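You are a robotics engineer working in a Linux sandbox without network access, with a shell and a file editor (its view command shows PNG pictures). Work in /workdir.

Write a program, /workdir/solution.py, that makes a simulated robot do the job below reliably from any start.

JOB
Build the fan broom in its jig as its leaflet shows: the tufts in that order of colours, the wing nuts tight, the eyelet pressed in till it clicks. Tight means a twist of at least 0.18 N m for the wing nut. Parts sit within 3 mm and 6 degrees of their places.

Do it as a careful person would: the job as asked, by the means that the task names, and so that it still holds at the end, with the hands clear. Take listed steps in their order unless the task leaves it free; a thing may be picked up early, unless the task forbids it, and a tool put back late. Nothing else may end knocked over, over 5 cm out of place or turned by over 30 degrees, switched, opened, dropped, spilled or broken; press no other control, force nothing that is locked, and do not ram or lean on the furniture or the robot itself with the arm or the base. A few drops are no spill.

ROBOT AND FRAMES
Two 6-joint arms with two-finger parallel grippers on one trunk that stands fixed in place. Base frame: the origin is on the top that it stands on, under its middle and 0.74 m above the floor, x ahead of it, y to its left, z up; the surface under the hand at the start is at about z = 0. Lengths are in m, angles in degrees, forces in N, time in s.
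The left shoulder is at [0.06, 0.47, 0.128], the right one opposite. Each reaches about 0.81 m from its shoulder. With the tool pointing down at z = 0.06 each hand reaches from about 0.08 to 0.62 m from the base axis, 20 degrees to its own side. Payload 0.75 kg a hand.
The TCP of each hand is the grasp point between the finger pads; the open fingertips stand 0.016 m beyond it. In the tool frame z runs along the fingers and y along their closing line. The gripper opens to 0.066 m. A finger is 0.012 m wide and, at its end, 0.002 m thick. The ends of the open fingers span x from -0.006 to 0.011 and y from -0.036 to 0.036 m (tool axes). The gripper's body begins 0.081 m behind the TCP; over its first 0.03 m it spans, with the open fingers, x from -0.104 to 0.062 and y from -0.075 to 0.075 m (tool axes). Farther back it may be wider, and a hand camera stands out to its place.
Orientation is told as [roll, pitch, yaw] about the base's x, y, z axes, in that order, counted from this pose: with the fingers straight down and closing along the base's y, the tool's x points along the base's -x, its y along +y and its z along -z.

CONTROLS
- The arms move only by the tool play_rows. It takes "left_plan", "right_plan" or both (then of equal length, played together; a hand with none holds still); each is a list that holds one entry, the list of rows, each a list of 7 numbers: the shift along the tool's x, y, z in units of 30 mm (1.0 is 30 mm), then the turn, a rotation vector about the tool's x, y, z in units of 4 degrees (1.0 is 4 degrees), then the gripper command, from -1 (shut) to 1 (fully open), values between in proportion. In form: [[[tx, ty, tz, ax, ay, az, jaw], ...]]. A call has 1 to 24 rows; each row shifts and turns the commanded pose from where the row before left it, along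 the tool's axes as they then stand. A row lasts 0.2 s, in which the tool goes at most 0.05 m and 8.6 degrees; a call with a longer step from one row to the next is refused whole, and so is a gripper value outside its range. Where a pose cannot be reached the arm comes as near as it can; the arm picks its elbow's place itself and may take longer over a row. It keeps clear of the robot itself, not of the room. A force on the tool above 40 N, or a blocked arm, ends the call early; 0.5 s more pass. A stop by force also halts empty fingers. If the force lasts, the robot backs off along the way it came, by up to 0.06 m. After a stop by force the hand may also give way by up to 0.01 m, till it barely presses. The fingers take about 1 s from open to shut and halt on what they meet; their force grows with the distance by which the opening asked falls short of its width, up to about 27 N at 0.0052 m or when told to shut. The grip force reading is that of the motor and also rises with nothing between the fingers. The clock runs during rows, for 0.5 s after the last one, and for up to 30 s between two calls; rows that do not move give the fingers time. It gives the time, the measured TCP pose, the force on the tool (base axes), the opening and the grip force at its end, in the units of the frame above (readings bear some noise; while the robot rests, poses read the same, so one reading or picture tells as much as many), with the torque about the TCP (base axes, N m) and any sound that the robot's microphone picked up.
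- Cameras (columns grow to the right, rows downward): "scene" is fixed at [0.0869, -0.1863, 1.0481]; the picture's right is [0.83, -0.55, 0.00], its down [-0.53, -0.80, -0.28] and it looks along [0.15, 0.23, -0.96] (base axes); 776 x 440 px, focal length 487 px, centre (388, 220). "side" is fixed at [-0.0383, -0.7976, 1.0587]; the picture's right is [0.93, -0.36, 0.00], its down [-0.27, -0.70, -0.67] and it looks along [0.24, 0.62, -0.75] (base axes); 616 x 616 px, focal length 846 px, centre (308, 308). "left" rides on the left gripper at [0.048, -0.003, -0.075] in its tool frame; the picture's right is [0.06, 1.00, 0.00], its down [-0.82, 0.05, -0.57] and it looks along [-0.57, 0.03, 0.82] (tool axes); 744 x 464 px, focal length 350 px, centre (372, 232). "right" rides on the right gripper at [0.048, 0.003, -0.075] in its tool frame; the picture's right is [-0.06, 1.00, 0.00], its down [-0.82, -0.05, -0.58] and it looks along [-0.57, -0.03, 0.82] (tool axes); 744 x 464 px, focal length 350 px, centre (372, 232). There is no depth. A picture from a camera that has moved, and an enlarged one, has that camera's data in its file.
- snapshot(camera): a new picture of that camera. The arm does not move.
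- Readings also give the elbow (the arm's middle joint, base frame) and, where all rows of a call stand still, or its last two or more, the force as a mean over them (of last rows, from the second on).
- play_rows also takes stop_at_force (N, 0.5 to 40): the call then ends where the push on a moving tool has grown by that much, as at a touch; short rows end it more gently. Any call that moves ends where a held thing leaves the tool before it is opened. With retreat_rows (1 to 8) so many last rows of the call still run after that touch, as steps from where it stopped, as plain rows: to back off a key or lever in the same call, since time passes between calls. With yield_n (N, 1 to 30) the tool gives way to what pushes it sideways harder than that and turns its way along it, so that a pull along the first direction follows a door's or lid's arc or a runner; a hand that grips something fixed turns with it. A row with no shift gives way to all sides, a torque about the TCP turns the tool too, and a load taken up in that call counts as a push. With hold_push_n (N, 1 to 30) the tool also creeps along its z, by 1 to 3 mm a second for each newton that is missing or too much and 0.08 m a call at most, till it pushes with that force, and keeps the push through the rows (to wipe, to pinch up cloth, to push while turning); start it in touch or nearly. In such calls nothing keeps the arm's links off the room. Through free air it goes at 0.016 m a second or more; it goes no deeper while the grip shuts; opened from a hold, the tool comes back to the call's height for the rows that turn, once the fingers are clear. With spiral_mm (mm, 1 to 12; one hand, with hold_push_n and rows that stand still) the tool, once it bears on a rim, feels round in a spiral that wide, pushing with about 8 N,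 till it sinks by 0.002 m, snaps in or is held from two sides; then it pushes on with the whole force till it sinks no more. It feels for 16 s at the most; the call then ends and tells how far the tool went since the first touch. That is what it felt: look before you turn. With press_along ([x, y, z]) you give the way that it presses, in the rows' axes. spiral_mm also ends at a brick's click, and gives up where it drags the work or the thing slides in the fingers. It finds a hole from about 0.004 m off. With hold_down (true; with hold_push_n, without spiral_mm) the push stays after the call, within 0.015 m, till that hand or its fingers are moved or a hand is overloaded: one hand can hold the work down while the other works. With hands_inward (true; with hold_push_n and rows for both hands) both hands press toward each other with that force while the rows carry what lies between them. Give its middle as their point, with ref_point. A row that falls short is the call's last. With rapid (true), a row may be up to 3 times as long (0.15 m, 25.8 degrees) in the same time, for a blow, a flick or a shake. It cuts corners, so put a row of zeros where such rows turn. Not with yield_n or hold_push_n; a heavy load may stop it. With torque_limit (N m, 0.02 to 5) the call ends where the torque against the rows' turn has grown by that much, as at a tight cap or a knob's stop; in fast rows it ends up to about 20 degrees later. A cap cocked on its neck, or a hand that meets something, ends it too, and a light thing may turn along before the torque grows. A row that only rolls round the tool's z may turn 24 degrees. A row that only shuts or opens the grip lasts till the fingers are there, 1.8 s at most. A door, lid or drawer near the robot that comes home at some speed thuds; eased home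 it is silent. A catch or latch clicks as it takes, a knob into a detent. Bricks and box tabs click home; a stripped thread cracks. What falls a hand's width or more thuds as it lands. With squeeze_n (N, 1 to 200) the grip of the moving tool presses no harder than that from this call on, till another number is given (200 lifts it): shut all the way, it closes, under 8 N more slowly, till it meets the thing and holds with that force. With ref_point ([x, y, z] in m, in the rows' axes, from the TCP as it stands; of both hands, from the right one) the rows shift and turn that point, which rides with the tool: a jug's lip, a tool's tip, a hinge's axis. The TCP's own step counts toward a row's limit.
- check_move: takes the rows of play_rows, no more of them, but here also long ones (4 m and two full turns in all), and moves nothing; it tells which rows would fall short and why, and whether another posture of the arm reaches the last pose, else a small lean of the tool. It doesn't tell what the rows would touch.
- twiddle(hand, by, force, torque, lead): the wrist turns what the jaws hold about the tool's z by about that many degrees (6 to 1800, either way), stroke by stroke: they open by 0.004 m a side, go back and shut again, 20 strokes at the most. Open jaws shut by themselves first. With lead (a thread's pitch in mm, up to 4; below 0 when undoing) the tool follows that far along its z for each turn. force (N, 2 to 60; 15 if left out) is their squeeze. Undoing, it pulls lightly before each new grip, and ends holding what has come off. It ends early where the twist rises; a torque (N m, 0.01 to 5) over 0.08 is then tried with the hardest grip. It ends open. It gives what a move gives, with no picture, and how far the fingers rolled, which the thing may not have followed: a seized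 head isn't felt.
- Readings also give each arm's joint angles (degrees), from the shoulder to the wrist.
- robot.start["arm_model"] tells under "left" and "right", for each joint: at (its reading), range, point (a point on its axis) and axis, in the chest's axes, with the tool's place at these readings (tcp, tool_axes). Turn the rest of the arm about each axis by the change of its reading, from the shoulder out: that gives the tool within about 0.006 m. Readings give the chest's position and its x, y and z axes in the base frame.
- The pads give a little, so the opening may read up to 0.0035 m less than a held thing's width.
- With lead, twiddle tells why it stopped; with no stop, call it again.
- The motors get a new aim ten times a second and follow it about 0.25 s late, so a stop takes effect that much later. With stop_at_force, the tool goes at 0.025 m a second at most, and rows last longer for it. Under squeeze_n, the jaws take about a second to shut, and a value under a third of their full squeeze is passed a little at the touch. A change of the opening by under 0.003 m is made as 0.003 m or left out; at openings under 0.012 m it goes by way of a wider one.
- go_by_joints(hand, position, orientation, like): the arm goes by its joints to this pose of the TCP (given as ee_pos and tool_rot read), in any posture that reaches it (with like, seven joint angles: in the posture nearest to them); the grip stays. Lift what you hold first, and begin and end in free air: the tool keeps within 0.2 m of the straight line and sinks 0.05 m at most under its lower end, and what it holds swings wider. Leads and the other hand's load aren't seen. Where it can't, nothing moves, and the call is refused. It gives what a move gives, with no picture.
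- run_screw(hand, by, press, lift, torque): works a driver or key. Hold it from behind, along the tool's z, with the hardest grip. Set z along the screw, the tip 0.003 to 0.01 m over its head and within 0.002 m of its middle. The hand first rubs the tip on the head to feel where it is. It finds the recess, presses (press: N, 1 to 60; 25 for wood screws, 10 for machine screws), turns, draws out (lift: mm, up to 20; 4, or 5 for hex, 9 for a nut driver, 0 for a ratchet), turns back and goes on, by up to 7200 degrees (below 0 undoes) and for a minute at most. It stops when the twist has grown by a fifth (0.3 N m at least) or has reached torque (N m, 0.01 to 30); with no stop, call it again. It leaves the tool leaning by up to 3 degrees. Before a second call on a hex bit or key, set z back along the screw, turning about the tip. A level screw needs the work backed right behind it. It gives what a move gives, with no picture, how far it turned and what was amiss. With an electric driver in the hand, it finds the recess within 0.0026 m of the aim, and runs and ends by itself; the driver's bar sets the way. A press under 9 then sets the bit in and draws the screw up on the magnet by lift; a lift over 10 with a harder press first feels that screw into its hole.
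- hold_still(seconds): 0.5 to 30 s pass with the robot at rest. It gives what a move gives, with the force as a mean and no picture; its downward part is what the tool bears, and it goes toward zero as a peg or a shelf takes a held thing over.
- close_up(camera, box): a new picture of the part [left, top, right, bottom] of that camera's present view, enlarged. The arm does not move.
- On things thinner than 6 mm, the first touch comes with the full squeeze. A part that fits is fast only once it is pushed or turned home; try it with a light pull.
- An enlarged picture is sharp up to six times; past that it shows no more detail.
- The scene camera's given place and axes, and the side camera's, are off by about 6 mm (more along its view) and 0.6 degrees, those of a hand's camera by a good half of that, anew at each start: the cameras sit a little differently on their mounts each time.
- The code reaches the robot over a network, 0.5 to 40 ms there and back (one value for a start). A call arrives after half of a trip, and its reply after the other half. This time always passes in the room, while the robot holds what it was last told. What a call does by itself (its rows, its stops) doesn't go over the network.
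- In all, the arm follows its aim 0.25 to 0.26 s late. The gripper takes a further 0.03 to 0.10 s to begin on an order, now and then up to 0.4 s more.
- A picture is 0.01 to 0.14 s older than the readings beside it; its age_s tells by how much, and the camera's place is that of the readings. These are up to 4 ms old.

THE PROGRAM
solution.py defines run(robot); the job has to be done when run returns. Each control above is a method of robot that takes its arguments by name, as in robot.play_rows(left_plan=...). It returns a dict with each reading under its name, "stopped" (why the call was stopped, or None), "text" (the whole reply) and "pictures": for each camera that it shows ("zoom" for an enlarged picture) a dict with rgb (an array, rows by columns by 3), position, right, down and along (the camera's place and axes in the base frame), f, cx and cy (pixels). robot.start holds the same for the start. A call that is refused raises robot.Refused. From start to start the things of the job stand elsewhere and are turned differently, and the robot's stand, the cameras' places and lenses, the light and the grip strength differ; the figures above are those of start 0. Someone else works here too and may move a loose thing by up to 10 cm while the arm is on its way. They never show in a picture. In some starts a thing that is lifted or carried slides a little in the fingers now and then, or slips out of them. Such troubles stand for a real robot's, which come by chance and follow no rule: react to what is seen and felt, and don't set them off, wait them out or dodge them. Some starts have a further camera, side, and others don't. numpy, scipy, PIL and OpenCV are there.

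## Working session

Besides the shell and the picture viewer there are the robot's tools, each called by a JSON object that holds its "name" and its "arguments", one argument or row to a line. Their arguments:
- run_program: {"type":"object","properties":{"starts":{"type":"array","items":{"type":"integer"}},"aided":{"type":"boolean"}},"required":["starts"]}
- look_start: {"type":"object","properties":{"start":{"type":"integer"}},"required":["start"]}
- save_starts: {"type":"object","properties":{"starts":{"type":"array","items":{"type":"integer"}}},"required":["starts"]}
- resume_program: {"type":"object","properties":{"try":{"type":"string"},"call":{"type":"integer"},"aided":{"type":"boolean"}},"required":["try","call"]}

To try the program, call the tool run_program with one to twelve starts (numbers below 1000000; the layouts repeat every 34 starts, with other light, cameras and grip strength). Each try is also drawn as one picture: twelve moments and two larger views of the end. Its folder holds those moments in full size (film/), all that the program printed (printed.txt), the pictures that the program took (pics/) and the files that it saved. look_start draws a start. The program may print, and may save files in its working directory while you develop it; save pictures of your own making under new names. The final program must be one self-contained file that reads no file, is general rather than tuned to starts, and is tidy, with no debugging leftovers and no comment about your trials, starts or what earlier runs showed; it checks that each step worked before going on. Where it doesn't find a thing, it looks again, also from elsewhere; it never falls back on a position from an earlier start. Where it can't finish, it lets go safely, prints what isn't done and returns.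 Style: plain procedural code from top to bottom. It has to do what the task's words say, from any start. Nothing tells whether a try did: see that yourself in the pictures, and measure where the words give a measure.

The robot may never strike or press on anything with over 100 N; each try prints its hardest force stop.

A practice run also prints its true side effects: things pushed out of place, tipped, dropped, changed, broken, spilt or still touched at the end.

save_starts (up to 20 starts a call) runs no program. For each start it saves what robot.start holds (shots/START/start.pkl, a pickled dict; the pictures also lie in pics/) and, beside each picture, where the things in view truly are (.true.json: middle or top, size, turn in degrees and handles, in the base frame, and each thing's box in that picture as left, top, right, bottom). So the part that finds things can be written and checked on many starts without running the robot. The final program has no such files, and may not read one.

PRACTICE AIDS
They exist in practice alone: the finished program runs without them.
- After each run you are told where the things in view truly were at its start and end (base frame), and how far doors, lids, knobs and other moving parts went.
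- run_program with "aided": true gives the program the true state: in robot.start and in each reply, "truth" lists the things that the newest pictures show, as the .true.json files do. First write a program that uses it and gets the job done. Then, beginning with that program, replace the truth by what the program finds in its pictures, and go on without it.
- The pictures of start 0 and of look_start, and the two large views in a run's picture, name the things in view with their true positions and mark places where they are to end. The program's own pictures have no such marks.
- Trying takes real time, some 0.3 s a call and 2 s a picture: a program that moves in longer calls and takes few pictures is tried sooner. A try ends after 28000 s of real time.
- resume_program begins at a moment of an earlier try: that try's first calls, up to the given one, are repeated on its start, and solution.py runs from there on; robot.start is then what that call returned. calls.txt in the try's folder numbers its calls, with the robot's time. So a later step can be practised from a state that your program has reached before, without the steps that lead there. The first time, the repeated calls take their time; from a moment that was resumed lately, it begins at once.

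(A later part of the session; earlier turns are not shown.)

{"name": "run_program", "arguments": {
  "starts": [35,40,42,43,44,45,48,53,55,61,66,32],
  "aided": true
}}

```text
start 35: the program ran to its end; ended at 1117 s after 664 calls; force stops 0; side effects: none; picture: runs/050_start35/film.png
truly, at the start (base frame, m): green bound tuft middle [0.145, -0.019, 0.007], turned 112.0 degrees; red bound tuft middle [0.442, 0.343, 0.007], turned -90.0 degrees; yellow bound tuft middle [0.048, 0.223, 0.007], turned 96.0 degrees; blue bound tuft middle [0.389, 0.374, 0.007], turned -90.0 degrees; yellow bound tuft middle [0.557, 0.451, 0.007], turned -139.0 degrees; red bound tuft middle [0.152, 0.232, 0.007], turned 120.0 degrees; green bound tuft middle [0.25, 0.317, 0.007], turned -90.0 degrees; clamp bar middle [0.331, -0.403, 0.005], turned -138.0 degrees; washer middle [0.46, -0.105, 0.013], turned -90.0 degrees; washer middle [0.46, -0.16, 0.013], turned -90.0 degrees; washer middle [0.461, -0.199, 0.013], turned -88.0 degrees; wing nut middle [0.17, -0.174, 0.007], turned -84.0 degrees; wing nut middle [0.345, -0.171, 0.007], turned -161.0 degrees; wing nut middle [0.034, -0.109, 0.007], turned -168.0 degrees; hanging eyelet middle [0.558, -0.198, 0.011], turned -141.0 degrees; broom stock middle [0.335, -0.025, 0.033], turned -90.0 degrees
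truly, at the end (base frame, m): green bound tuft middle [0.145, -0.019, 0.007], turned 112.0 degrees; red bound tuft middle [0.442, 0.343, 0.007], turned -90.0 degrees; yellow bound tuft middle [0.048, 0.223, 0.007], turned 96.0 degrees; blue bound tuft middle [0.389, 0.374, 0.007], turned -90.0 degrees; yellow bound tuft middle [0.557, 0.451, 0.007], turned -139.0 degrees; red bound tuft middle [0.152, 0.232, 0.007], turned 120.0 degrees; green bound tuft middle [0.25, 0.317, 0.007], turned -90.0 degrees; clamp bar middle [0.331, -0.403, 0.005], turned -138.0 degrees; washer middle [0.46, -0.105, 0.013], turned -90.0 degrees; washer middle [0.46, -0.16, 0.013], turned -90.0 degrees; washer middle [0.461, -0.199, 0.013], turned -88.0 degrees; wing nut middle [0.17, -0.174, 0.007], turned -84.0 degrees; wing nut middle [0.11, 0.106, 0.01], turned -61.0 degrees; wing nut middle [0.034, -0.109, 0.007], turned -168.0 degrees; hanging eyelet middle [0.558, -0.198, 0.011], turned -141.0 degrees; top flange middle [0.325, -0.64, 0.009], turned -90.0 degrees
Not done: blue tuft, yellow tuft, yellow tuft, red tuft, red tuft, green tuft, green tuft, clamp, washer, washer, washer, nut, nut, nut, eyelet; test.

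start 40: the program ran to its end; ended at 399 s after 497 calls; force stops 0; side effects: none; picture: runs/050_start40/film.png
truly, at the start (base frame, m): green bound tuft middle [0.357, 0.245, 0.007], turned -70.0 degrees; red bound tuft middle [0.504, 0.261, 0.007], turned 98.0 degrees; yellow bound tuft middle [0.191, 0.349, 0.007], turned -107.0 degrees; blue bound tuft middle [0.439, 0.324, 0.007], turned -90.0 degrees; yellow bound tuft middle [0.637, 0.382, 0.007], turned -44.0 degrees; red bound tuft middle [0.139, -0.059, 0.007], turned 135.0 degrees; green bound tuft middle [0.094, 0.118, 0.007], turned -12.0 degrees; clamp bar middle [0.361, -0.425, 0.005], turned -141.0 degrees; washer middle [0.51, -0.155, 0.013], turned -90.0 degrees; washer middle [0.51, -0.21, 0.013], turned -90.0 degrees; washer middle [0.51, -0.265, 0.013], turned -90.0 degrees; wing nut middle [0.275, -0.278, 0.007], turned -54.0 degrees; wing nut middle [0.248, 0.126, 0.007], turned 140.0 degrees; wing nut middle [0.151, -0.321, 0.007], turned 160.0 degrees; hanging eyelet middle [0.354, -0.24, 0.011], turned -128.0 degrees; broom stock middle [0.385, -0.075, 0.033], turned -90.0 degrees
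truly, at the end (base frame, m): green bound tuft middle [0.357, 0.245, 0.007], turned -70.0 degrees; red bound tuft middle [0.504, 0.261, 0.007], turned 98.0 degrees; yellow bound tuft middle [0.191, 0.349, 0.007], turned -107.0 degrees; blue bound tuft middle [0.439, 0.324, 0.007], turned -90.0 degrees; yellow bound tuft middle [0.637, 0.382, 0.007], turned -44.0 degrees; red bound tuft middle [0.139, -0.059, 0.007], turned 135.0 degrees; green bound tuft middle [0.094, 0.118, 0.007], turned -12.0 degrees; clamp bar middle [0.361, -0.425, 0.005], turned -141.0 degrees; washer middle [0.51, -0.155, 0.013], turned -90.0 degrees; washer middle [0.51, -0.21, 0.013], turned -90.0 degrees; washer middle [0.51, -0.265, 0.013], turned -90.0 degrees; wing nut middle [0.275, -0.278, 0.007], turned -54.0 degrees; wing nut middle [0.112, -0.185, 0.007], turned -180.0 degrees; wing nut middle [0.151, -0.321, 0.007], turned 160.0 degrees; hanging eyelet middle [0.354, -0.24, 0.011], turned -128.0 degrees; top flange middle [0.375, -0.69, 0.009], turned -90.0 degrees
Not done: blue tuft, yellow tuft, yellow tuft, red tuft, red tuft, green tuft, green tuft, clamp, washer, washer, washer, nut, nut, nut, eyelet; test.

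start 42: the program ran to its end; ended at 355 s after 218 calls; force stops 0; side effects: none; picture: runs/050_start42/film.png
truly, at the start (base frame, m): green bound tuft middle [0.135, 0.081, 0.007], turned 62.0 degrees; red bound tuft middle [0.443, 0.274, 0.007], turned -90.0 degrees; yellow bound tuft middle [0.15, 0.321, 0.007], turned 90.0 degrees; blue bound tuft middle [0.361, 0.325, 0.007], turned -74.0 degrees; yellow bound tuft middle [0.566, 0.254, 0.007], turned -94.0 degrees; red bound tuft middle [0.413, 0.14, 0.007], turned -5.0 degrees; green bound tuft middle [0.259, 0.251, 0.007], turned -106.0 degrees; clamp bar middle [0.288, -0.45, 0.005], turned -50.0 degrees; washer middle [0.46, -0.205, 0.013], turned -90.0 degrees; washer middle [0.46, -0.26, 0.013], turned -90.0 degrees; washer middle [0.463, -0.309, 0.013], turned -89.0 degrees; wing nut middle [0.061, -0.111, 0.007], turned 177.0 degrees; wing nut middle [0.189, -0.095, 0.007], turned -177.0 degrees; wing nut middle [0.194, -0.227, 0.007], turned -87.0 degrees; hanging eyelet middle [0.139, -0.126, 0.011], turned 72.0 degrees; broom stock middle [0.335, -0.125, 0.033], turned -90.0 degrees
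truly, at the end (base frame, m): green bound tuft middle [0.135, 0.081, 0.007], turned 62.0 degrees; red bound tuft middle [0.443, 0.274, 0.007], turned -90.0 degrees; yellow bound tuft middle [0.15, 0.321, 0.007], turned 90.0 degrees; blue bound tuft middle [0.361, 0.325, 0.007], turned -74.0 degrees; yellow bound tuft middle [0.566, 0.254, 0.007], turned -94.0 degrees; red bound tuft middle [0.413, 0.14, 0.007], turned -5.0 degrees; green bound tuft middle [0.259, 0.251, 0.007], turned -106.0 degrees; clamp bar middle [0.288, -0.45, 0.005], turned -50.0 degrees; washer middle [0.46, -0.205, 0.013], turned -90.0 degrees; washer middle [0.46, -0.26, 0.013], turned -90.0 degrees; washer middle [0.463, -0.309, 0.013], turned -89.0 degrees; wing nut middle [0.061, -0.111, 0.007], turned 177.0 degrees; wing nut middle [0.373, -0.553, 0.007], turned -102.0 degrees; wing nut middle [0.194, -0.227, 0.007], turned -87.0 degrees; hanging eyelet middle [0.139, -0.126, 0.011], turned 72.0 degrees; top flange middle [0.325, -0.74, 0.009], turned -90.0 degrees
Not done: blue tuft, yellow tuft, yellow tuft, red tuft, red tuft, green tuft, green tuft, clamp, washer, washer, washer, nut, nut, nut, eyelet; test.

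start 43: the program ran to its end; ended at 278 s after 212 calls; force stops 0; side effects: none; picture: runs/050_start43/film.png
truly, at the start (base frame, m): green bound tuft middle [0.331, 0.324, 0.007], turned -90.0 degrees; red bound tuft middle [0.456, 0.351, 0.007], turned -83.0 degrees; yellow bound tuft middle [0.15, 0.217, 0.007], turned 119.0 degrees; blue bound tuft middle [0.451, 0.181, 0.007], turned 171.0 degrees; yellow bound tuft middle [0.614, 0.366, 0.007], turned -135.0 degrees; red bound tuft middle [0.257, 0.291, 0.007], turned -79.0 degrees; green bound tuft middle [0.39, 0.335, 0.007], turned -87.0 degrees; clamp bar middle [0.294, -0.402, 0.005], turned 103.0 degrees; washer middle [0.51, -0.155, 0.013], turned -90.0 degrees; washer middle [0.51, -0.221, 0.013], turned -93.0 degrees; washer middle [0.51, -0.265, 0.013], turned -90.0 degrees; wing nut middle [0.206, 0.095, 0.007], turned -146.0 degrees; wing nut middle [0.222, -0.222, 0.007], turned 133.0 degrees; wing nut middle [0.395, -0.262, 0.007], turned 71.0 degrees; hanging eyelet middle [0.547, -0.343, 0.011], turned -95.0 degrees; broom stock middle [0.385, -0.075, 0.033], turned -90.0 degrees
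truly, at the end (base frame, m): green bound tuft middle [0.331, 0.324, 0.007], turned -90.0 degrees; red bound tuft middle [0.456, 0.351, 0.007], turned -83.0 degrees; yellow bound tuft middle [0.15, 0.217, 0.007], turned 119.0 degrees; blue bound tuft middle [0.451, 0.181, 0.007], turned 171.0 degrees; yellow bound tuft middle [0.614, 0.366, 0.007], turned -135.0 degrees; red bound tuft middle [0.257, 0.291, 0.007], turned -79.0 degrees; green bound tuft middle [0.39, 0.335, 0.007], turned -87.0 degrees; clamp bar middle [0.294, -0.402, 0.005], turned 103.0 degrees; washer middle [0.51, -0.155, 0.013], turned -90.0 degrees; washer middle [0.51, -0.221, 0.013], turned -93.0 degrees; washer middle [0.51, -0.265, 0.013], turned -90.0 degrees; wing nut middle [0.134, -0.122, 0.01], turned -29.0 degrees; wing nut middle [0.222, -0.222, 0.007], turned 133.0 degrees; wing nut middle [0.051, -0.178, 0.01], turned 59.0 degrees; hanging eyelet middle [0.547, -0.343, 0.011], turned -95.0 degrees; top flange middle [0.375, -0.69, 0.009], turned -90.0 degrees
Not done: blue tuft, yellow tuft, yellow tuft, red tuft, red tuft, green tuft, green tuft, clamp, washer, washer, washer, nut, nut, nut, eyelet; test.

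start 44: the program ran to its end; ended at 380 s after 170 calls; force stops 0; side effects: none; picture: runs/050_start44/film.png
truly, at the start (base frame, m): green bound tuft middle [0.307, 0.355, 0.007], turned -106.0 degrees; red bound tuft middle [0.509, 0.325, 0.007], turned -94.0 degrees; yellow bound tuft middle [0.136, -0.041, 0.007], turned 58.0 degrees; blue bound tuft middle [0.437, 0.296, 0.007], turned -89.0 degrees; yellow bound tuft middle [0.606, 0.321, 0.007], turned -118.0 degrees; red bound tuft middle [0.209, 0.395, 0.007], turned -98.0 degrees; green bound tuft middle [0.186, 0.18, 0.007], turned -39.0 degrees; clamp bar middle [0.248, -0.391, 0.005], turned 89.0 degrees; washer middle [0.512, -0.168, 0.013], turned -86.0 degrees; washer middle [0.513, -0.225, 0.013], turned -89.0 degrees; washer middle [0.512, -0.264, 0.013], turned -86.0 degrees; wing nut middle [0.245, -0.055, 0.007], turned -178.0 degrees; wing nut middle [0.459, -0.393, 0.007], turned -166.0 degrees; wing nut middle [0.573, -0.288, 0.007], turned 16.0 degrees; hanging eyelet middle [0.23, -0.206, 0.011], turned 79.0 degrees; broom stock middle [0.385, -0.075, 0.033], turned -90.0 degrees
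truly, at the end (base frame, m): green bound tuft middle [0.307, 0.355, 0.007], turned -106.0 degrees; red bound tuft middle [0.509, 0.325, 0.007], turned -94.0 degrees; yellow bound tuft middle [0.136, -0.041, 0.007], turned 58.0 degrees; blue bound tuft middle [0.437, 0.296, 0.007], turned -89.0 degrees; yellow bound tuft middle [0.606, 0.321, 0.007], turned -118.0 degrees; red bound tuft middle [0.209, 0.395, 0.007], turned -98.0 degrees; green bound tuft middle [0.186, 0.18, 0.007], turned -39.0 degrees; clamp bar middle [0.248, -0.391, 0.005], turned 89.0 degrees; washer middle [0.512, -0.168, 0.013], turned -86.0 degrees; washer middle [0.513, -0.225, 0.013], turned -89.0 degrees; washer middle [0.512, -0.264, 0.013], turned -86.0 degrees; wing nut middle [0.355, -0.523, 0.01], turned 141.0 degrees; wing nut middle [0.459, -0.393, 0.007], turned -166.0 degrees; wing nut middle [0.573, -0.288, 0.007], turned 16.0 degrees; hanging eyelet middle [0.23, -0.206, 0.011], turned 79.0 degrees; top flange middle [0.375, -0.69, 0.009], turned -90.0 degrees
Not done: blue tuft, yellow tuft, yellow tuft, red tuft, red tuft, green tuft, green tuft, clamp, washer, washer, washer, nut, nut, nut, eyelet; test.

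start 45: the program ran to its end; ended at 1292 s after 941 calls; force stops 0; side effects: none; picture: runs/050_start45/film.png
truly, at the start (base frame, m): green bound tuft middle [0.284, 0.243, 0.007], turned -90.0 degrees; red bound tuft middle [0.392, 0.189, 0.007], turned 132.0 degrees; yellow bound tuft middle [0.171, 0.286, 0.007], turned -92.0 degrees; blue bound tuft middle [0.057, 0.175, 0.007], turned 54.0 degrees; yellow bound tuft middle [0.578, 0.338, 0.007], turned 6.0 degrees; red bound tuft middle [0.226, 0.267, 0.007], turned -89.0 degrees; green bound tuft middle [0.187, -0.144, 0.007], turned 93.0 degrees; clamp bar middle [0.271, -0.377, 0.005], turned 177.0 degrees; washer middle [0.46, -0.205, 0.013], turned -90.0 degrees; washer middle [0.463, -0.249, 0.013], turned -93.0 degrees; washer middle [0.462, -0.3, 0.013], turned -94.0 degrees; wing nut middle [0.209, 0.089, 0.007], turned 138.0 degrees; wing nut middle [0.366, -0.279, 0.007], turned 173.0 degrees; wing nut middle [0.12, -0.267, 0.007], turned -101.0 degrees; hanging eyelet middle [0.401, -0.428, 0.011], turned -120.0 degrees; broom stock middle [0.335, -0.125, 0.033], turned -90.0 degrees
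truly, at the end (base frame, m): green bound tuft middle [0.284, 0.243, 0.007], turned -90.0 degrees; red bound tuft middle [0.392, 0.189, 0.007], turned 132.0 degrees; yellow bound tuft middle [0.171, 0.286, 0.007], turned -92.0 degrees; blue bound tuft middle [0.057, 0.175, 0.007], turned 54.0 degrees; yellow bound tuft middle [0.578, 0.338, 0.007], turned 6.0 degrees; red bound tuft middle [0.226, 0.267, 0.007], turned -89.0 degrees; green bound tuft middle [0.187, -0.144, 0.007], turned 93.0 degrees; clamp bar middle [0.271, -0.377, 0.005], turned 177.0 degrees; washer middle [0.46, -0.205, 0.013], turned -90.0 degrees; washer middle [0.463, -0.249, 0.013], turned -93.0 degrees; washer middle [0.462, -0.3, 0.013], turned -94.0 degrees; wing nut middle [0.509, -0.434, 0.01], turned 141.0 degrees; wing nut middle [0.531, -0.533, 0.01], turned 61.0 degrees; wing nut middle [0.12, -0.267, 0.007], turned -101.0 degrees; hanging eyelet middle [0.401, -0.428, 0.011], turned -120.0 degrees; top flange middle [0.325, -0.74, 0.009], turned -90.0 degrees
Not done: blue tuft, yellow tuft, yellow tuft, red tuft, red tuft, green tuft, green tuft, clamp, washer, washer, washer, nut, nut, nut, eyelet; test.

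start 48: the program ran to its end; ended at 888 s after 688 calls; force stops 0; side effects: none; picture: runs/050_start48/film.png
truly, at the start (base frame, m): green bound tuft middle [0.281, 0.324, 0.007], turned -90.0 degrees; red bound tuft middle [0.418, 0.304, 0.007], turned -76.0 degrees; yellow bound tuft middle [0.023, 0.142, 0.007], turned -61.0 degrees; blue bound tuft middle [0.62, 0.399, 0.007], turned -84.0 degrees; yellow bound tuft middle [0.376, 0.171, 0.007], turned -178.0 degrees; red bound tuft middle [0.148, 0.318, 0.007], turned -100.0 degrees; green bound tuft middle [0.34, 0.305, 0.007], turned -89.0 degrees; clamp bar middle [0.067, -0.153, 0.005], turned -63.0 degrees; washer middle [0.46, -0.155, 0.013], turned -90.0 degrees; washer middle [0.462, -0.194, 0.013], turned -87.0 degrees; washer middle [0.461, -0.249, 0.013], turned -84.0 degrees; wing nut middle [0.341, -0.227, 0.007], turned 136.0 degrees; wing nut middle [0.15, 0.029, 0.007], turned -130.0 degrees; wing nut middle [0.293, -0.466, 0.007], turned 92.0 degrees; hanging eyelet middle [0.534, -0.295, 0.011], turned -178.0 degrees; top flange middle [0.325, -0.69, 0.009], turned -90.0 degrees
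truly, at the end (base frame, m): green bound tuft middle [0.281, 0.324, 0.007], turned -90.0 degrees; red bound tuft middle [0.418, 0.304, 0.007], turned -76.0 degrees; yellow bound tuft middle [0.023, 0.142, 0.007], turned -61.0 degrees; blue bound tuft middle [0.62, 0.399, 0.007], turned -84.0 degrees; yellow bound tuft middle [0.376, 0.171, 0.007], turned -178.0 degrees; red bound tuft middle [0.148, 0.318, 0.007], turned -100.0 degrees; green bound tuft middle [0.34, 0.305, 0.007], turned -89.0 degrees; clamp bar middle [0.067, -0.153, 0.005], turned -63.0 degrees; washer middle [0.46, -0.155, 0.013], turned -90.0 degrees; washer middle [0.462, -0.194, 0.013], turned -87.0 degrees; washer middle [0.461, -0.249, 0.013], turned -84.0 degrees; wing nut middle [0.471, -0.465, 0.006], turned -60.0 degrees; wing nut middle [0.212, -0.164, 0.01], turned 40.0 degrees; wing nut middle [0.293, -0.466, 0.007], turned 92.0 degrees; hanging eyelet middle [0.534, -0.295, 0.011], turned -178.0 degrees; top flange middle [0.325, -0.69, 0.009], turned -90.0 degrees
Not done: blue tuft, yellow tuft, yellow tuft, red tuft, red tuft, green tuft, green tuft, clamp, washer, washer, washer, nut, nut, nut, eyelet; test.

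start 53: the program ran to its end; ended at 231 s after 222 calls; force stops 0; side effects: none; picture: runs/050_start53/film.png
truly, at the start (base frame, m): green bound tuft middle [0.259, 0.401, 0.007], turned -94.0 degrees; red bound tuft middle [0.481, 0.352, 0.007], turned -67.0 degrees; yellow bound tuft middle [0.004, 0.236, 0.007], turned 62.0 degrees; blue bound tuft middle [0.389, 0.374, 0.007], turned -90.0 degrees; yellow bound tuft middle [0.623, 0.323, 0.007], turned -123.0 degrees; red bound tuft middle [0.218, 0.227, 0.007], turned 21.0 degrees; green bound tuft middle [0.323, 0.414, 0.007], turned -90.0 degrees; clamp bar middle [0.123, -0.289, 0.005], turned 14.0 degrees; washer middle [0.46, -0.105, 0.013], turned -90.0 degrees; washer middle [0.46, -0.16, 0.013], turned -90.0 degrees; washer middle [0.46, -0.215, 0.013], turned -90.0 degrees; wing nut middle [0.175, 0.05, 0.007], turned 89.0 degrees; wing nut middle [0.181, -0.096, 0.007], turned -60.0 degrees; wing nut middle [0.223, -0.223, 0.007], turned 110.0 degrees; hanging eyelet middle [0.303, -0.19, 0.011], turned 6.0 degrees; top flange middle [0.325, -0.64, 0.009], turned -90.0 degrees
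truly, at the end (base frame, m): green bound tuft middle [0.259, 0.401, 0.007], turned -94.0 degrees; red bound tuft middle [0.481, 0.352, 0.007], turned -67.0 degrees; yellow bound tuft middle [0.004, 0.236, 0.007], turned 62.0 degrees; blue bound tuft middle [0.389, 0.374, 0.007], turned -90.0 degrees; yellow bound tuft middle [0.623, 0.323, 0.007], turned -123.0 degrees; red bound tuft middle [0.218, 0.227, 0.007], turned 21.0 degrees; green bound tuft middle [0.323, 0.414, 0.007], turned -90.0 degrees; clamp bar middle [0.123, -0.289, 0.005], turned 14.0 degrees; washer middle [0.46, -0.105, 0.013], turned -90.0 degrees; washer middle [0.46, -0.16, 0.013], turned -90.0 degrees; washer middle [0.46, -0.215, 0.013], turned -90.0 degrees; wing nut middle [0.067, 0.127, 0.01], turned -161.0 degrees; wing nut middle [0.181, -0.096, 0.007], turned -60.0 degrees; wing nut middle [0.223, -0.223, 0.007], turned 110.0 degrees; hanging eyelet middle [0.303, -0.19, 0.011], turned 6.0 degrees; top flange middle [0.325, -0.64, 0.009], turned -90.0 degrees
Not done: blue tuft, yellow tuft, yellow tuft, red tuft, red tuft, green tuft, green tuft, clamp, washer, washer, washer, nut, nut, nut, eyelet; test.

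start 55: the program ran to its end; ended at 244 s after 100 calls; force stops 0; side effects: none; picture: runs/050_start55/film.png
truly, at the start (base frame, m): green bound tuft middle [0.387, 0.137, 0.007], turned 178.0 degrees; red bound tuft middle [0.474, 0.281, 0.007], turned -90.0 degrees; yellow bound tuft middle [0.17, 0.278, 0.007], turned -69.0 degrees; blue bound tuft middle [0.153, 0.017, 0.007], turned -75.0 degrees; yellow bound tuft middle [0.562, 0.259, 0.007], turned -85.0 degrees; red bound tuft middle [0.296, 0.259, 0.007], turned -87.0 degrees; green bound tuft middle [0.382, 0.298, 0.007], turned -86.0 degrees; clamp bar middle [0.302, -0.418, 0.005], turned 128.0 degrees; washer middle [0.51, -0.205, 0.013], turned -90.0 degrees; washer middle [0.51, -0.26, 0.013], turned -90.0 degrees; washer middle [0.51, -0.315, 0.013], turned -90.0 degrees; wing nut middle [0.468, -0.325, 0.007], turned 72.0 degrees; wing nut middle [0.543, -0.109, 0.007], turned 10.0 degrees; wing nut middle [0.229, -0.268, 0.007], turned -35.0 degrees; hanging eyelet middle [0.241, -0.117, 0.011], turned 97.0 degrees; broom stock middle [0.385, -0.125, 0.033], turned -90.0 degrees
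truly, at the end (base frame, m): green bound tuft middle [0.387, 0.137, 0.007], turned 178.0 degrees; red bound tuft middle [0.474, 0.281, 0.007], turned -90.0 degrees; yellow bound tuft middle [0.17, 0.278, 0.007], turned -69.0 degrees; blue bound tuft middle [0.153, 0.017, 0.007], turned -75.0 degrees; yellow bound tuft middle [0.562, 0.259, 0.007], turned -85.0 degrees; red bound tuft middle [0.296, 0.259, 0.007], turned -87.0 degrees; green bound tuft middle [0.382, 0.298, 0.007], turned -86.0 degrees; clamp bar middle [0.302, -0.418, 0.005], turned 128.0 degrees; washer middle [0.51, -0.205, 0.013], turned -90.0 degrees; washer middle [0.51, -0.26, 0.013], turned -90.0 degrees; washer middle [0.51, -0.315, 0.013], turned -90.0 degrees; wing nut middle [0.573, -0.512, 0.01], turned 160.0 degrees; wing nut middle [0.543, -0.109, 0.007], turned 10.0 degrees; wing nut middle [0.229, -0.268, 0.007], turned -35.0 degrees; hanging eyelet middle [0.241, -0.117, 0.011], turned 97.0 degrees; top flange middle [0.375, -0.74, 0.009], turned -90.0 degrees
Not done: blue tuft, yellow tuft, yellow tuft, red tuft, red tuft, green tuft, green tuft, clamp, washer, washer, washer, nut, nut, nut, eyelet; test.

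start 61: the program ran to its end; ended at 936 s after 482 calls; force stops 0; side effects: none; picture: runs/050_start61/film.png
truly, at the start (base frame, m): green bound tuft middle [0.281, 0.274, 0.007], turned -90.0 degrees; red bound tuft middle [0.374, 0.116, 0.007], turned -180.0 degrees; yellow bound tuft middle [0.138, 0.251, 0.007], turned -70.0 degrees; blue bound tuft middle [0.432, 0.295, 0.007], turned -97.0 degrees; yellow bound tuft middle [0.56, 0.337, 0.007], turned 116.0 degrees; red bound tuft middle [0.183, 0.092, 0.007], turned 22.0 degrees; green bound tuft middle [0.343, 0.299, 0.007], turned -86.0 degrees; clamp bar middle [0.508, -0.384, 0.005], turned -14.0 degrees; washer middle [0.461, -0.211, 0.013], turned -95.0 degrees; washer middle [0.46, -0.26, 0.013], turned -90.0 degrees; washer middle [0.46, -0.315, 0.013], turned -90.0 degrees; wing nut middle [0.249, -0.313, 0.007], turned 80.0 degrees; wing nut middle [0.059, -0.231, 0.007], turned 132.0 degrees; wing nut middle [0.158, 0.005, 0.007], turned 119.0 degrees; hanging eyelet middle [0.133, -0.197, 0.011], turned -169.0 degrees; broom stock middle [0.335, -0.125, 0.033], turned -90.0 degrees
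truly, at the end (base frame, m): green bound tuft middle [0.281, 0.274, 0.007], turned -90.0 degrees; red bound tuft middle [0.374, 0.116, 0.007], turned -180.0 degrees; yellow bound tuft middle [0.138, 0.251, 0.007], turned -70.0 degrees; blue bound tuft middle [0.432, 0.295, 0.007], turned -97.0 degrees; yellow bound tuft middle [0.56, 0.337, 0.007], turned 116.0 degrees; red bound tuft middle [0.183, 0.092, 0.007], turned 22.0 degrees; green bound tuft middle [0.343, 0.299, 0.007], turned -86.0 degrees; clamp bar middle [0.508, -0.384, 0.005], turned -14.0 degrees; washer middle [0.461, -0.211, 0.013], turned -95.0 degrees; washer middle [0.46, -0.26, 0.013], turned -90.0 degrees; washer middle [0.46, -0.315, 0.013], turned -90.0 degrees; wing nut middle [0.249, -0.313, 0.007], turned 80.0 degrees; wing nut middle [0.059, -0.231, 0.007], turned 132.0 degrees; wing nut middle [0.287, -0.515, 0.01], turned 42.0 degrees; hanging eyelet middle [0.133, -0.197, 0.011], turned -169.0 degrees; top flange middle [0.325, -0.74, 0.009], turned -90.0 degrees
Not done: blue tuft, yellow tuft, yellow tuft, red tuft, red tuft, green tuft, green tuft, clamp, washer, washer, washer, nut, nut, nut, eyelet; test.

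start 66: the program ran to its end; ended at 2865 s after 1526 calls; force stops 0; side effects: none; picture: runs/050_start66/film.png
truly, at the start (base frame, m): green bound tuft middle [0.227, 0.383, 0.007], turned -93.0 degrees; red bound tuft middle [0.458, 0.398, 0.007], turned -87.0 degrees; yellow bound tuft middle [0.11, -0.145, 0.007], turned 99.0 degrees; blue bound tuft middle [0.43, 0.193, 0.007], turned -113.0 degrees; yellow bound tuft middle [0.24, 0.125, 0.007], turned 6.0 degrees; red bound tuft middle [0.121, 0.325, 0.007], turned -119.0 degrees; green bound tuft middle [0.301, 0.32, 0.007], turned -99.0 degrees; clamp bar middle [0.38, -0.499, 0.005], turned -40.0 degrees; washer middle [0.46, -0.205, 0.013], turned -90.0 degrees; washer middle [0.46, -0.26, 0.013], turned -90.0 degrees; washer middle [0.46, -0.315, 0.013], turned -90.0 degrees; wing nut middle [0.38, -0.272, 0.007], turned 85.0 degrees; wing nut middle [0.174, 0.051, 0.007], turned 16.0 degrees; wing nut middle [0.154, -0.284, 0.007], turned 165.0 degrees; hanging eyelet middle [0.185, -0.176, 0.011], turned -64.0 degrees; broom stock middle [0.335, -0.125, 0.033], turned -90.0 degrees
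truly, at the end (base frame, m): green bound tuft middle [0.227, 0.383, 0.007], turned -93.0 degrees; red bound tuft middle [0.458, 0.398, 0.007], turned -87.0 degrees; yellow bound tuft middle [0.11, -0.145, 0.007], turned 99.0 degrees; blue bound tuft middle [0.43, 0.193, 0.007], turned -113.0 degrees; yellow bound tuft middle [0.24, 0.125, 0.007], turned 6.0 degrees; red bound tuft middle [0.121, 0.325, 0.007], turned -119.0 degrees; green bound tuft middle [0.301, 0.32, 0.007], turned -99.0 degrees; clamp bar middle [0.38, -0.499, 0.005], turned -40.0 degrees; washer middle [0.46, -0.205, 0.013], turned -90.0 degrees; washer middle [0.46, -0.26, 0.013], turned -90.0 degrees; washer middle [0.46, -0.315, 0.013], turned -90.0 degrees; wing nut middle [0.248, -0.295, 0.01], turned 159.0 degrees; wing nut middle [0.38, -0.48, 0.016], turned 169.0 degrees; wing nut middle [0.154, -0.284, 0.007], turned 165.0 degrees; hanging eyelet middle [0.185, -0.176, 0.011], turned -64.0 degrees; top flange middle [0.325, -0.74, 0.009], turned -90.0 degrees
Not done: blue tuft, yellow tuft, yellow tuft, red tuft, red tuft, green tuft, green tuft, clamp, washer, washer, washer, nut, nut, nut, eyelet; test.

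start 32: the program ran to its end; ended at 1753 s after 841 calls; force stops 0; side effects: none; picture: runs/050_start32/film.png
truly, at the start (base frame, m): green bound tuft middle [0.227, 0.383, 0.007], turned -93.0 degrees; red bound tuft middle [0.458, 0.398, 0.007], turned -87.0 degrees; yellow bound tuft middle [0.11, -0.145, 0.007], turned 99.0 degrees; blue bound tuft middle [0.43, 0.193, 0.007], turned -113.0 degrees; yellow bound tuft middle [0.24, 0.125, 0.007], turned 6.0 degrees; red bound tuft middle [0.121, 0.325, 0.007], turned -119.0 degrees; green bound tuft middle [0.301, 0.32, 0.007], turned -99.0 degrees; clamp bar middle [0.38, -0.499, 0.005], turned -40.0 degrees; washer middle [0.46, -0.205, 0.013], turned -90.0 degrees; washer middle [0.46, -0.26, 0.013], turned -90.0 degrees; washer middle [0.46, -0.315, 0.013], turned -90.0 degrees; wing nut middle [0.38, -0.272, 0.007], turned 85.0 degrees; wing nut middle [0.174, 0.051, 0.007], turned 16.0 degrees; wing nut middle [0.154, -0.284, 0.007], turned 165.0 degrees; hanging eyelet middle [0.185, -0.176, 0.011], turned -64.0 degrees; broom stock middle [0.335, -0.125, 0.033], turned -90.0 degrees
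truly, at the end (base frame, m): green bound tuft middle [0.227, 0.383, 0.007], turned -93.0 degrees; red bound tuft middle [0.458, 0.398, 0.007], turned -87.0 degrees; yellow bound tuft middle [0.11, -0.145, 0.007], turned 99.0 degrees; blue bound tuft middle [0.43, 0.193, 0.007], turned -113.0 degrees; yellow bound tuft middle [0.24, 0.125, 0.007], turned 6.0 degrees; red bound tuft middle [0.121, 0.325, 0.007], turned -119.0 degrees; green bound tuft middle [0.301, 0.32, 0.007], turned -99.0 degrees; clamp bar middle [0.38, -0.499, 0.005], turned -40.0 degrees; washer middle [0.46, -0.205, 0.013], turned -90.0 degrees; washer middle [0.46, -0.26, 0.013], turned -90.0 degrees; washer middle [0.46, -0.315, 0.013], turned -90.0 degrees; wing nut middle [0.587, -0.554, 0.01], turned 78.0 degrees; wing nut middle [0.318, -0.274, 0.006], turned 80.0 degrees; wing nut middle [0.154, -0.284, 0.007], turned 165.0 degrees; hanging eyelet middle [0.185, -0.176, 0.011], turned -64.0 degrees; top flange middle [0.325, -0.74, 0.009], turned -90.0 degrees
Not done: blue tuft, yellow tuft, yellow tuft, red tuft, red tuft, green tuft, green tuft, clamp, washer, washer, washer, nut, nut, nut, eyelet; test.
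```

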